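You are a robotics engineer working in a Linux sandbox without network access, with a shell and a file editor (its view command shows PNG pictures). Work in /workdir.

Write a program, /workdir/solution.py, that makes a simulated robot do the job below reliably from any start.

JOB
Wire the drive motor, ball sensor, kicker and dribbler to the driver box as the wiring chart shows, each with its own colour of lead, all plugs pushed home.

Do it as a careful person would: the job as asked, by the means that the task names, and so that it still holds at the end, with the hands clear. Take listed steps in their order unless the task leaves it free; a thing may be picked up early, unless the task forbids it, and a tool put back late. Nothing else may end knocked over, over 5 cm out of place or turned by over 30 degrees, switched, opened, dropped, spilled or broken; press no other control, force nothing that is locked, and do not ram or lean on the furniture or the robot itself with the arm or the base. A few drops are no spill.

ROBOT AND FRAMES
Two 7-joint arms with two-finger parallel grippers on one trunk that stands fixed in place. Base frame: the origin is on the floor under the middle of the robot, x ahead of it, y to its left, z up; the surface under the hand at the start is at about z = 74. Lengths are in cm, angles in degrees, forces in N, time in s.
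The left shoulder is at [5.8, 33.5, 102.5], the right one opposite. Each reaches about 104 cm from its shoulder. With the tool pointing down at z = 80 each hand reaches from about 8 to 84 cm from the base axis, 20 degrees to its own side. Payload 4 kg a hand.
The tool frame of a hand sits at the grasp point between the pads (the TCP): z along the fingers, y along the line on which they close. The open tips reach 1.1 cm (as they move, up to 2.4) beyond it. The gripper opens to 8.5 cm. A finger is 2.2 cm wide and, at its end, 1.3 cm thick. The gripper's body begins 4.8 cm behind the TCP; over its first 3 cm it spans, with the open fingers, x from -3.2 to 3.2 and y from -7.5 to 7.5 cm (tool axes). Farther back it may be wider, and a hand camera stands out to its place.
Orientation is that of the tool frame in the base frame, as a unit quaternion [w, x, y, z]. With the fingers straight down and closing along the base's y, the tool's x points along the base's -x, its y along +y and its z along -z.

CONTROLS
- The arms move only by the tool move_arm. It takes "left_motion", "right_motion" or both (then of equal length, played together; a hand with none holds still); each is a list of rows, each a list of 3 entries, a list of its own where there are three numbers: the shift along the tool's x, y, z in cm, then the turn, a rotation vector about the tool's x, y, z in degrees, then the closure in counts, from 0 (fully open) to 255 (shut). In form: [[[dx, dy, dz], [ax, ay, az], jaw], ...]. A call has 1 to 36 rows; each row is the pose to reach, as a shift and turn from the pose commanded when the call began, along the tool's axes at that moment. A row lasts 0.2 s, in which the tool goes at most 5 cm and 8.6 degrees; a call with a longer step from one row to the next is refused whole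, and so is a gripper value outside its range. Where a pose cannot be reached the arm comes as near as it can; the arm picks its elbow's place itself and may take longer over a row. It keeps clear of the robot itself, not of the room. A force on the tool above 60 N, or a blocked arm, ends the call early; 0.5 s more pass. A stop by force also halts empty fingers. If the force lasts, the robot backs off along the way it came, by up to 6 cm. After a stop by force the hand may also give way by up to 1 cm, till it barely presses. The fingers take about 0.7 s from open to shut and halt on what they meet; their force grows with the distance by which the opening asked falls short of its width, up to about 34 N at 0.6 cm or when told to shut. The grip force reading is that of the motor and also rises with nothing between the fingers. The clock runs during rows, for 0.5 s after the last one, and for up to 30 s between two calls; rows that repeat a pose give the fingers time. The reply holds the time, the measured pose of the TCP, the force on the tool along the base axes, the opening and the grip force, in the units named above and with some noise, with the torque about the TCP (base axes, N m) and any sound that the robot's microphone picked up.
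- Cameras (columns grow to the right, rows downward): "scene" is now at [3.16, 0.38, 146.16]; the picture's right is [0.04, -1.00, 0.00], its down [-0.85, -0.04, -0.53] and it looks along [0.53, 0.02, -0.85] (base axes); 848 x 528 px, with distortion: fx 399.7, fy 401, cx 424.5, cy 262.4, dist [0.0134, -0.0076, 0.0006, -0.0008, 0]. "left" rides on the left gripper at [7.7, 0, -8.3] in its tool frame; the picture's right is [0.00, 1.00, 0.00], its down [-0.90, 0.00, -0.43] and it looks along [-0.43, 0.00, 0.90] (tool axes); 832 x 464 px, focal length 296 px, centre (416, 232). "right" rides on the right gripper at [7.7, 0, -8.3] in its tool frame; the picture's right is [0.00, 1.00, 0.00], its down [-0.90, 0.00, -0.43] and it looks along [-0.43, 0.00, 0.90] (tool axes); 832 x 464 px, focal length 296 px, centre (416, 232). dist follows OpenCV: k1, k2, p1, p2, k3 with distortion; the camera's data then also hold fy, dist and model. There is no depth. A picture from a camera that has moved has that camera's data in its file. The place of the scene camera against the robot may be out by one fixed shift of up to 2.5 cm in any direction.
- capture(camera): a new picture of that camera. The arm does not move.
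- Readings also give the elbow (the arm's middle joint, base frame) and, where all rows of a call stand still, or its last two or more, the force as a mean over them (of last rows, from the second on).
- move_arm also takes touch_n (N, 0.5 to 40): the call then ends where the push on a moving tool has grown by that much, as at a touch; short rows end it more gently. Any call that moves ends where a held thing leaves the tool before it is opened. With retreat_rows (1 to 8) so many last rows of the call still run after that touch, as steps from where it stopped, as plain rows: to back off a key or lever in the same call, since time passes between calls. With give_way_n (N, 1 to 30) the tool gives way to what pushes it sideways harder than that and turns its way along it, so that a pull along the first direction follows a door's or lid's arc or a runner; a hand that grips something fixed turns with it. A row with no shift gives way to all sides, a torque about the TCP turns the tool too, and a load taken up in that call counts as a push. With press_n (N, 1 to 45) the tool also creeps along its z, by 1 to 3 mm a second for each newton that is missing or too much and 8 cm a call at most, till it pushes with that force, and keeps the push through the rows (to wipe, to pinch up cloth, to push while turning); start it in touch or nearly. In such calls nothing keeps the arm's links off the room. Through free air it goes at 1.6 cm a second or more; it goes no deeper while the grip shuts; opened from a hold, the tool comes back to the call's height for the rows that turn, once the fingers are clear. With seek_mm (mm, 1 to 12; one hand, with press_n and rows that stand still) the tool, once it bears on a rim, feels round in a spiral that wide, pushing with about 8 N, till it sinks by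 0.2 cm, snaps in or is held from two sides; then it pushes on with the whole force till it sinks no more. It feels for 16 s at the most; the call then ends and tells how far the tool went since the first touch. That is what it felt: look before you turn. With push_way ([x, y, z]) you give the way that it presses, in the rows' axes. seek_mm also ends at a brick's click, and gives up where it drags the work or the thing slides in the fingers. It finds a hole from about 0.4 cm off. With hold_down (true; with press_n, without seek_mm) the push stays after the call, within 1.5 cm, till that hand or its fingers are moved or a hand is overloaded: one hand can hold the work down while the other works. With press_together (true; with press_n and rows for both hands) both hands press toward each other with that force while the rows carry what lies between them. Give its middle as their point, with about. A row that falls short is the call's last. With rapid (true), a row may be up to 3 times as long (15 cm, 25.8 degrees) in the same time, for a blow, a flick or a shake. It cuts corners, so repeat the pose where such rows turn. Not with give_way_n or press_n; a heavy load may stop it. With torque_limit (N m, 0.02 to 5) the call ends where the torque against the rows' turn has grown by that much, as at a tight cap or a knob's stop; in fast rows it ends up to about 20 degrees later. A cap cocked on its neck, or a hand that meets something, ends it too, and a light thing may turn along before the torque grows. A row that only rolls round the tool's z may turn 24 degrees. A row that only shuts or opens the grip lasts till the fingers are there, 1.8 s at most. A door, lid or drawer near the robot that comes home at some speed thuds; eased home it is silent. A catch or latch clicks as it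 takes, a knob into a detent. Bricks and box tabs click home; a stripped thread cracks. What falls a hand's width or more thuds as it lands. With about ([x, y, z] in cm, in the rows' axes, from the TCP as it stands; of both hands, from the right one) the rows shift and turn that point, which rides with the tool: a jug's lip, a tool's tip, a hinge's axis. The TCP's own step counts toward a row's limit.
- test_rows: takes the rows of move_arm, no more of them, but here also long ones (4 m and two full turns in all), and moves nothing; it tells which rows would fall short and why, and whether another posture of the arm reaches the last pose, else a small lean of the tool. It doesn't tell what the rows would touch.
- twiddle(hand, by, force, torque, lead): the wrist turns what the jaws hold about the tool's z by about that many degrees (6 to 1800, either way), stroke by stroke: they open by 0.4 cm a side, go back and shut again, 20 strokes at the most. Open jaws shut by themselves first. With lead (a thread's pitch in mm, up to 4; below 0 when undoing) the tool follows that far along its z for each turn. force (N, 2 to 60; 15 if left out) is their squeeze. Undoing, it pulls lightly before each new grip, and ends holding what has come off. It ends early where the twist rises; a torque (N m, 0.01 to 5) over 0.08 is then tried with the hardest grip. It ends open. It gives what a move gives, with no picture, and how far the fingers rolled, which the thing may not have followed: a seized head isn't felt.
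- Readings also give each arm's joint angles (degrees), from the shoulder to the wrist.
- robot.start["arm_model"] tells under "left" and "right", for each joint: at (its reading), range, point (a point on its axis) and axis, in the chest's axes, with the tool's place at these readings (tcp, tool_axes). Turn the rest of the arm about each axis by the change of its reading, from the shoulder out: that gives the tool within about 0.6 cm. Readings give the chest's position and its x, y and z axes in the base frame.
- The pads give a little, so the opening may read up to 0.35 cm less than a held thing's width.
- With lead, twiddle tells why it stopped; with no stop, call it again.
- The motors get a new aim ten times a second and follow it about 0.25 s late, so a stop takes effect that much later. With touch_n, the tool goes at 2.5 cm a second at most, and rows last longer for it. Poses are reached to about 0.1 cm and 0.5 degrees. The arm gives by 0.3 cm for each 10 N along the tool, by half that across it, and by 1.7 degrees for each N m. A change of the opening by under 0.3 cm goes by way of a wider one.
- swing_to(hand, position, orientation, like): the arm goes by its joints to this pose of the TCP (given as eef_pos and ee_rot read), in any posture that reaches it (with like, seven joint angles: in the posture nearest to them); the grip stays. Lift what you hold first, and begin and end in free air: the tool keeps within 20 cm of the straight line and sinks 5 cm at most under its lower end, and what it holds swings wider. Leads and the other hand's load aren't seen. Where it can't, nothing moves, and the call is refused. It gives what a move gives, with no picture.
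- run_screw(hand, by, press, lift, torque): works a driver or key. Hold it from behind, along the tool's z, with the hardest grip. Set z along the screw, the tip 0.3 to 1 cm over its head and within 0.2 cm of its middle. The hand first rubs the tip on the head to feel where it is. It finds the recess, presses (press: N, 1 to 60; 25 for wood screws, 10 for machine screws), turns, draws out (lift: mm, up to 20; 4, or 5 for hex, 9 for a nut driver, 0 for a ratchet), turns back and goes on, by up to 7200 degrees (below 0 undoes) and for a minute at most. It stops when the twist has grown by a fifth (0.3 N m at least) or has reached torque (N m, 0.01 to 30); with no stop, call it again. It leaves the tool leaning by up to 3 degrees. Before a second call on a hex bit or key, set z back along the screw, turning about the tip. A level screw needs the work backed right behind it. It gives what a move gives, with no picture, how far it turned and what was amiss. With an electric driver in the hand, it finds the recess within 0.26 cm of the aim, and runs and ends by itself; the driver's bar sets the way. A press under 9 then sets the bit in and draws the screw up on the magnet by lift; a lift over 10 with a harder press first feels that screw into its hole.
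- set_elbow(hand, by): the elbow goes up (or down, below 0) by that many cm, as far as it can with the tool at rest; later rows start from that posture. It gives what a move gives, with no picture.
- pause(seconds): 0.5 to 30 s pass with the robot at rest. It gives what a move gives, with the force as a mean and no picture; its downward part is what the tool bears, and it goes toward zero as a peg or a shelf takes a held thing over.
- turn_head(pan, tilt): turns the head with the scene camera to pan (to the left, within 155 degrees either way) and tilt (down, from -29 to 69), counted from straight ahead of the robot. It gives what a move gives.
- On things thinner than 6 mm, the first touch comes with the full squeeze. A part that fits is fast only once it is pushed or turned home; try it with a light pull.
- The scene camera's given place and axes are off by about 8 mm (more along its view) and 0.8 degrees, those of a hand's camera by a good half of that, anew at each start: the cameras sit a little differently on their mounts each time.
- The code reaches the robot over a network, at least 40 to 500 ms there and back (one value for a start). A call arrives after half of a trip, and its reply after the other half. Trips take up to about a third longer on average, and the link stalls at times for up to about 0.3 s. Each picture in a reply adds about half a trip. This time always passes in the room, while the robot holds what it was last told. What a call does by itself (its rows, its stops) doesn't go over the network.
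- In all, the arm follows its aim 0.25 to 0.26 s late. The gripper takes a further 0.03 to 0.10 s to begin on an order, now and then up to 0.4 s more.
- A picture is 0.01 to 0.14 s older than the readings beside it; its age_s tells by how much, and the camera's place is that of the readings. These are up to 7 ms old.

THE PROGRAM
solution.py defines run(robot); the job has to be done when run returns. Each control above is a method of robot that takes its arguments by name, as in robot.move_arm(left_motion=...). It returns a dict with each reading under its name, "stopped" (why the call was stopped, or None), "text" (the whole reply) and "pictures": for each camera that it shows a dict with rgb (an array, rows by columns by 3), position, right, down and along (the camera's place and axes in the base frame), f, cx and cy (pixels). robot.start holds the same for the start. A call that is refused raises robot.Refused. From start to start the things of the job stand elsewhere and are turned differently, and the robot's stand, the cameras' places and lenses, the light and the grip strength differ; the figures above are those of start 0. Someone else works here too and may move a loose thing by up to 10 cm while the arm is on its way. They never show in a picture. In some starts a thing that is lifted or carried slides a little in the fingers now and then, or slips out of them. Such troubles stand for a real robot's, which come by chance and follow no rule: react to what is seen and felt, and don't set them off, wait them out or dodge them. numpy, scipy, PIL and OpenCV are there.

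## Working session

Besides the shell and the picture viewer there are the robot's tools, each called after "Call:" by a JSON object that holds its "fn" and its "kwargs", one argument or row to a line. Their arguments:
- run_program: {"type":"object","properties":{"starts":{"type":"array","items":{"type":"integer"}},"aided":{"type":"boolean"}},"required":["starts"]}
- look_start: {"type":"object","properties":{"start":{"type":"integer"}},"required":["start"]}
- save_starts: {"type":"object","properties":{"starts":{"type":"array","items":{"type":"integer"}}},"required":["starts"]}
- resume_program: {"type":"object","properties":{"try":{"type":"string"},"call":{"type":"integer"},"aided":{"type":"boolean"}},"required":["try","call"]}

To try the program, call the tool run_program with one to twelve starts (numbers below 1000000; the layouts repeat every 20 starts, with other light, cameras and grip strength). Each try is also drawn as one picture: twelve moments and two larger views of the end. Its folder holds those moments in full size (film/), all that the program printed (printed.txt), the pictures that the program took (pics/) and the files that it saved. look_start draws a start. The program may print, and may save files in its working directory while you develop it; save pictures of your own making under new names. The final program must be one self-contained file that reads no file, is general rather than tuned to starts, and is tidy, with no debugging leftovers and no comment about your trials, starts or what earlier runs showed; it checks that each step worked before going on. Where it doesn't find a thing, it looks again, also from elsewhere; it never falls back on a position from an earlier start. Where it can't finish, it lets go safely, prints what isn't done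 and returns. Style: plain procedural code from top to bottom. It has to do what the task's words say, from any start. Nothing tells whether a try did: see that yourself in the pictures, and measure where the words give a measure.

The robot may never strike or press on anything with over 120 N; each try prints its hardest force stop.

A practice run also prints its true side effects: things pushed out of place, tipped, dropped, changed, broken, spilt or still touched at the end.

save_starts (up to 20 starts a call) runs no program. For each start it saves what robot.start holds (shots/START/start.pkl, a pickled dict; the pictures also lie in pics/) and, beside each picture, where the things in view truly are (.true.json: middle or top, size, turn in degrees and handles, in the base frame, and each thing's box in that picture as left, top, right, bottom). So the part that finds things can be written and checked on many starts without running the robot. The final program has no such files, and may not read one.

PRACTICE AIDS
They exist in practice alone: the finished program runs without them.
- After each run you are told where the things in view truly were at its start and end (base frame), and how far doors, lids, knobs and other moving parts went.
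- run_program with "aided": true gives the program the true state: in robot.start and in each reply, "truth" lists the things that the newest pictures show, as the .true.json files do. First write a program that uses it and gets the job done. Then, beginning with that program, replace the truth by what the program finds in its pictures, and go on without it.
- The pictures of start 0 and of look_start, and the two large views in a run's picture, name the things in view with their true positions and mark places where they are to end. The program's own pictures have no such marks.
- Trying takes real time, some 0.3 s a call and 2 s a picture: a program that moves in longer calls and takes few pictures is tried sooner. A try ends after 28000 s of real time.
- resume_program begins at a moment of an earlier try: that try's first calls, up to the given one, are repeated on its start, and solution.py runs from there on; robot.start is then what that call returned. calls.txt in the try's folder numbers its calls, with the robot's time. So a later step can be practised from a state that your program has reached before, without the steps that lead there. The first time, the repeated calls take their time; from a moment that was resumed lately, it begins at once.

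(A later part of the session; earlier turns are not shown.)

View /tmp/vfail.png

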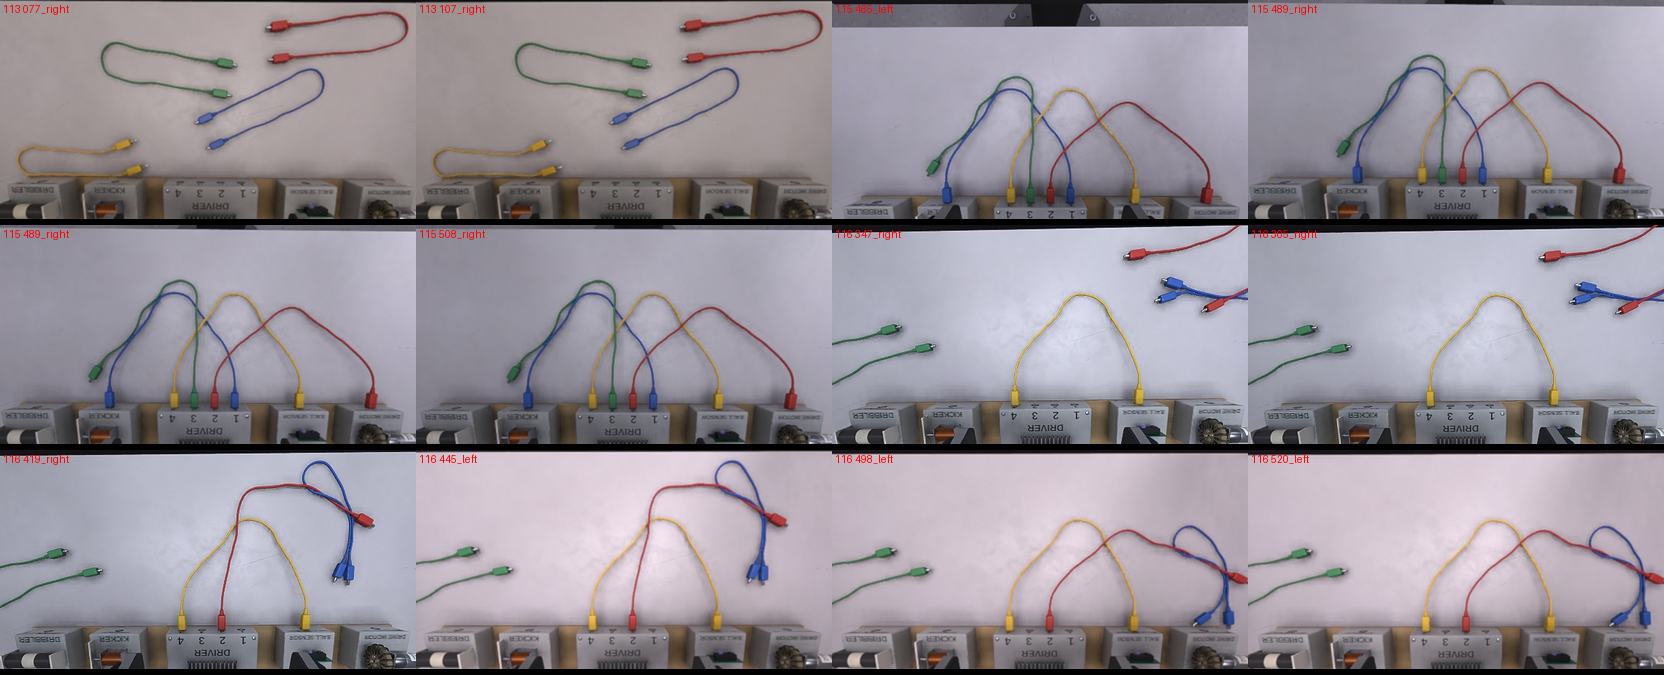

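```bash
cd /workdir; cmp solution.py runs/027_start129/solution.py && cmp solution.py runs/026_start110/solution.py && echo "same file as in the last 20 tries"; grep -nE "open\(|pickle|truth|np\.load|imread|imwrite|\.save\(|note\(" solution.py || echo "no file access, no truth, no debug hooks"; grep -c "All eight plugs are home" runs/02[67]_*/printed.txt | cut -d: -f2 | sort | uniq -c; grep -c "did not work" runs/02[67]_*/printed.txt | grep -v ':0'
```

```text
same file as in the last 20 tries
no file access, no truth, no debug hooks
     20 1
runs/026_start113/printed.txt:1
runs/026_start115/printed.txt:2
runs/026_start116/printed.txt:5
runs/027_start122/printed.txt:2
```

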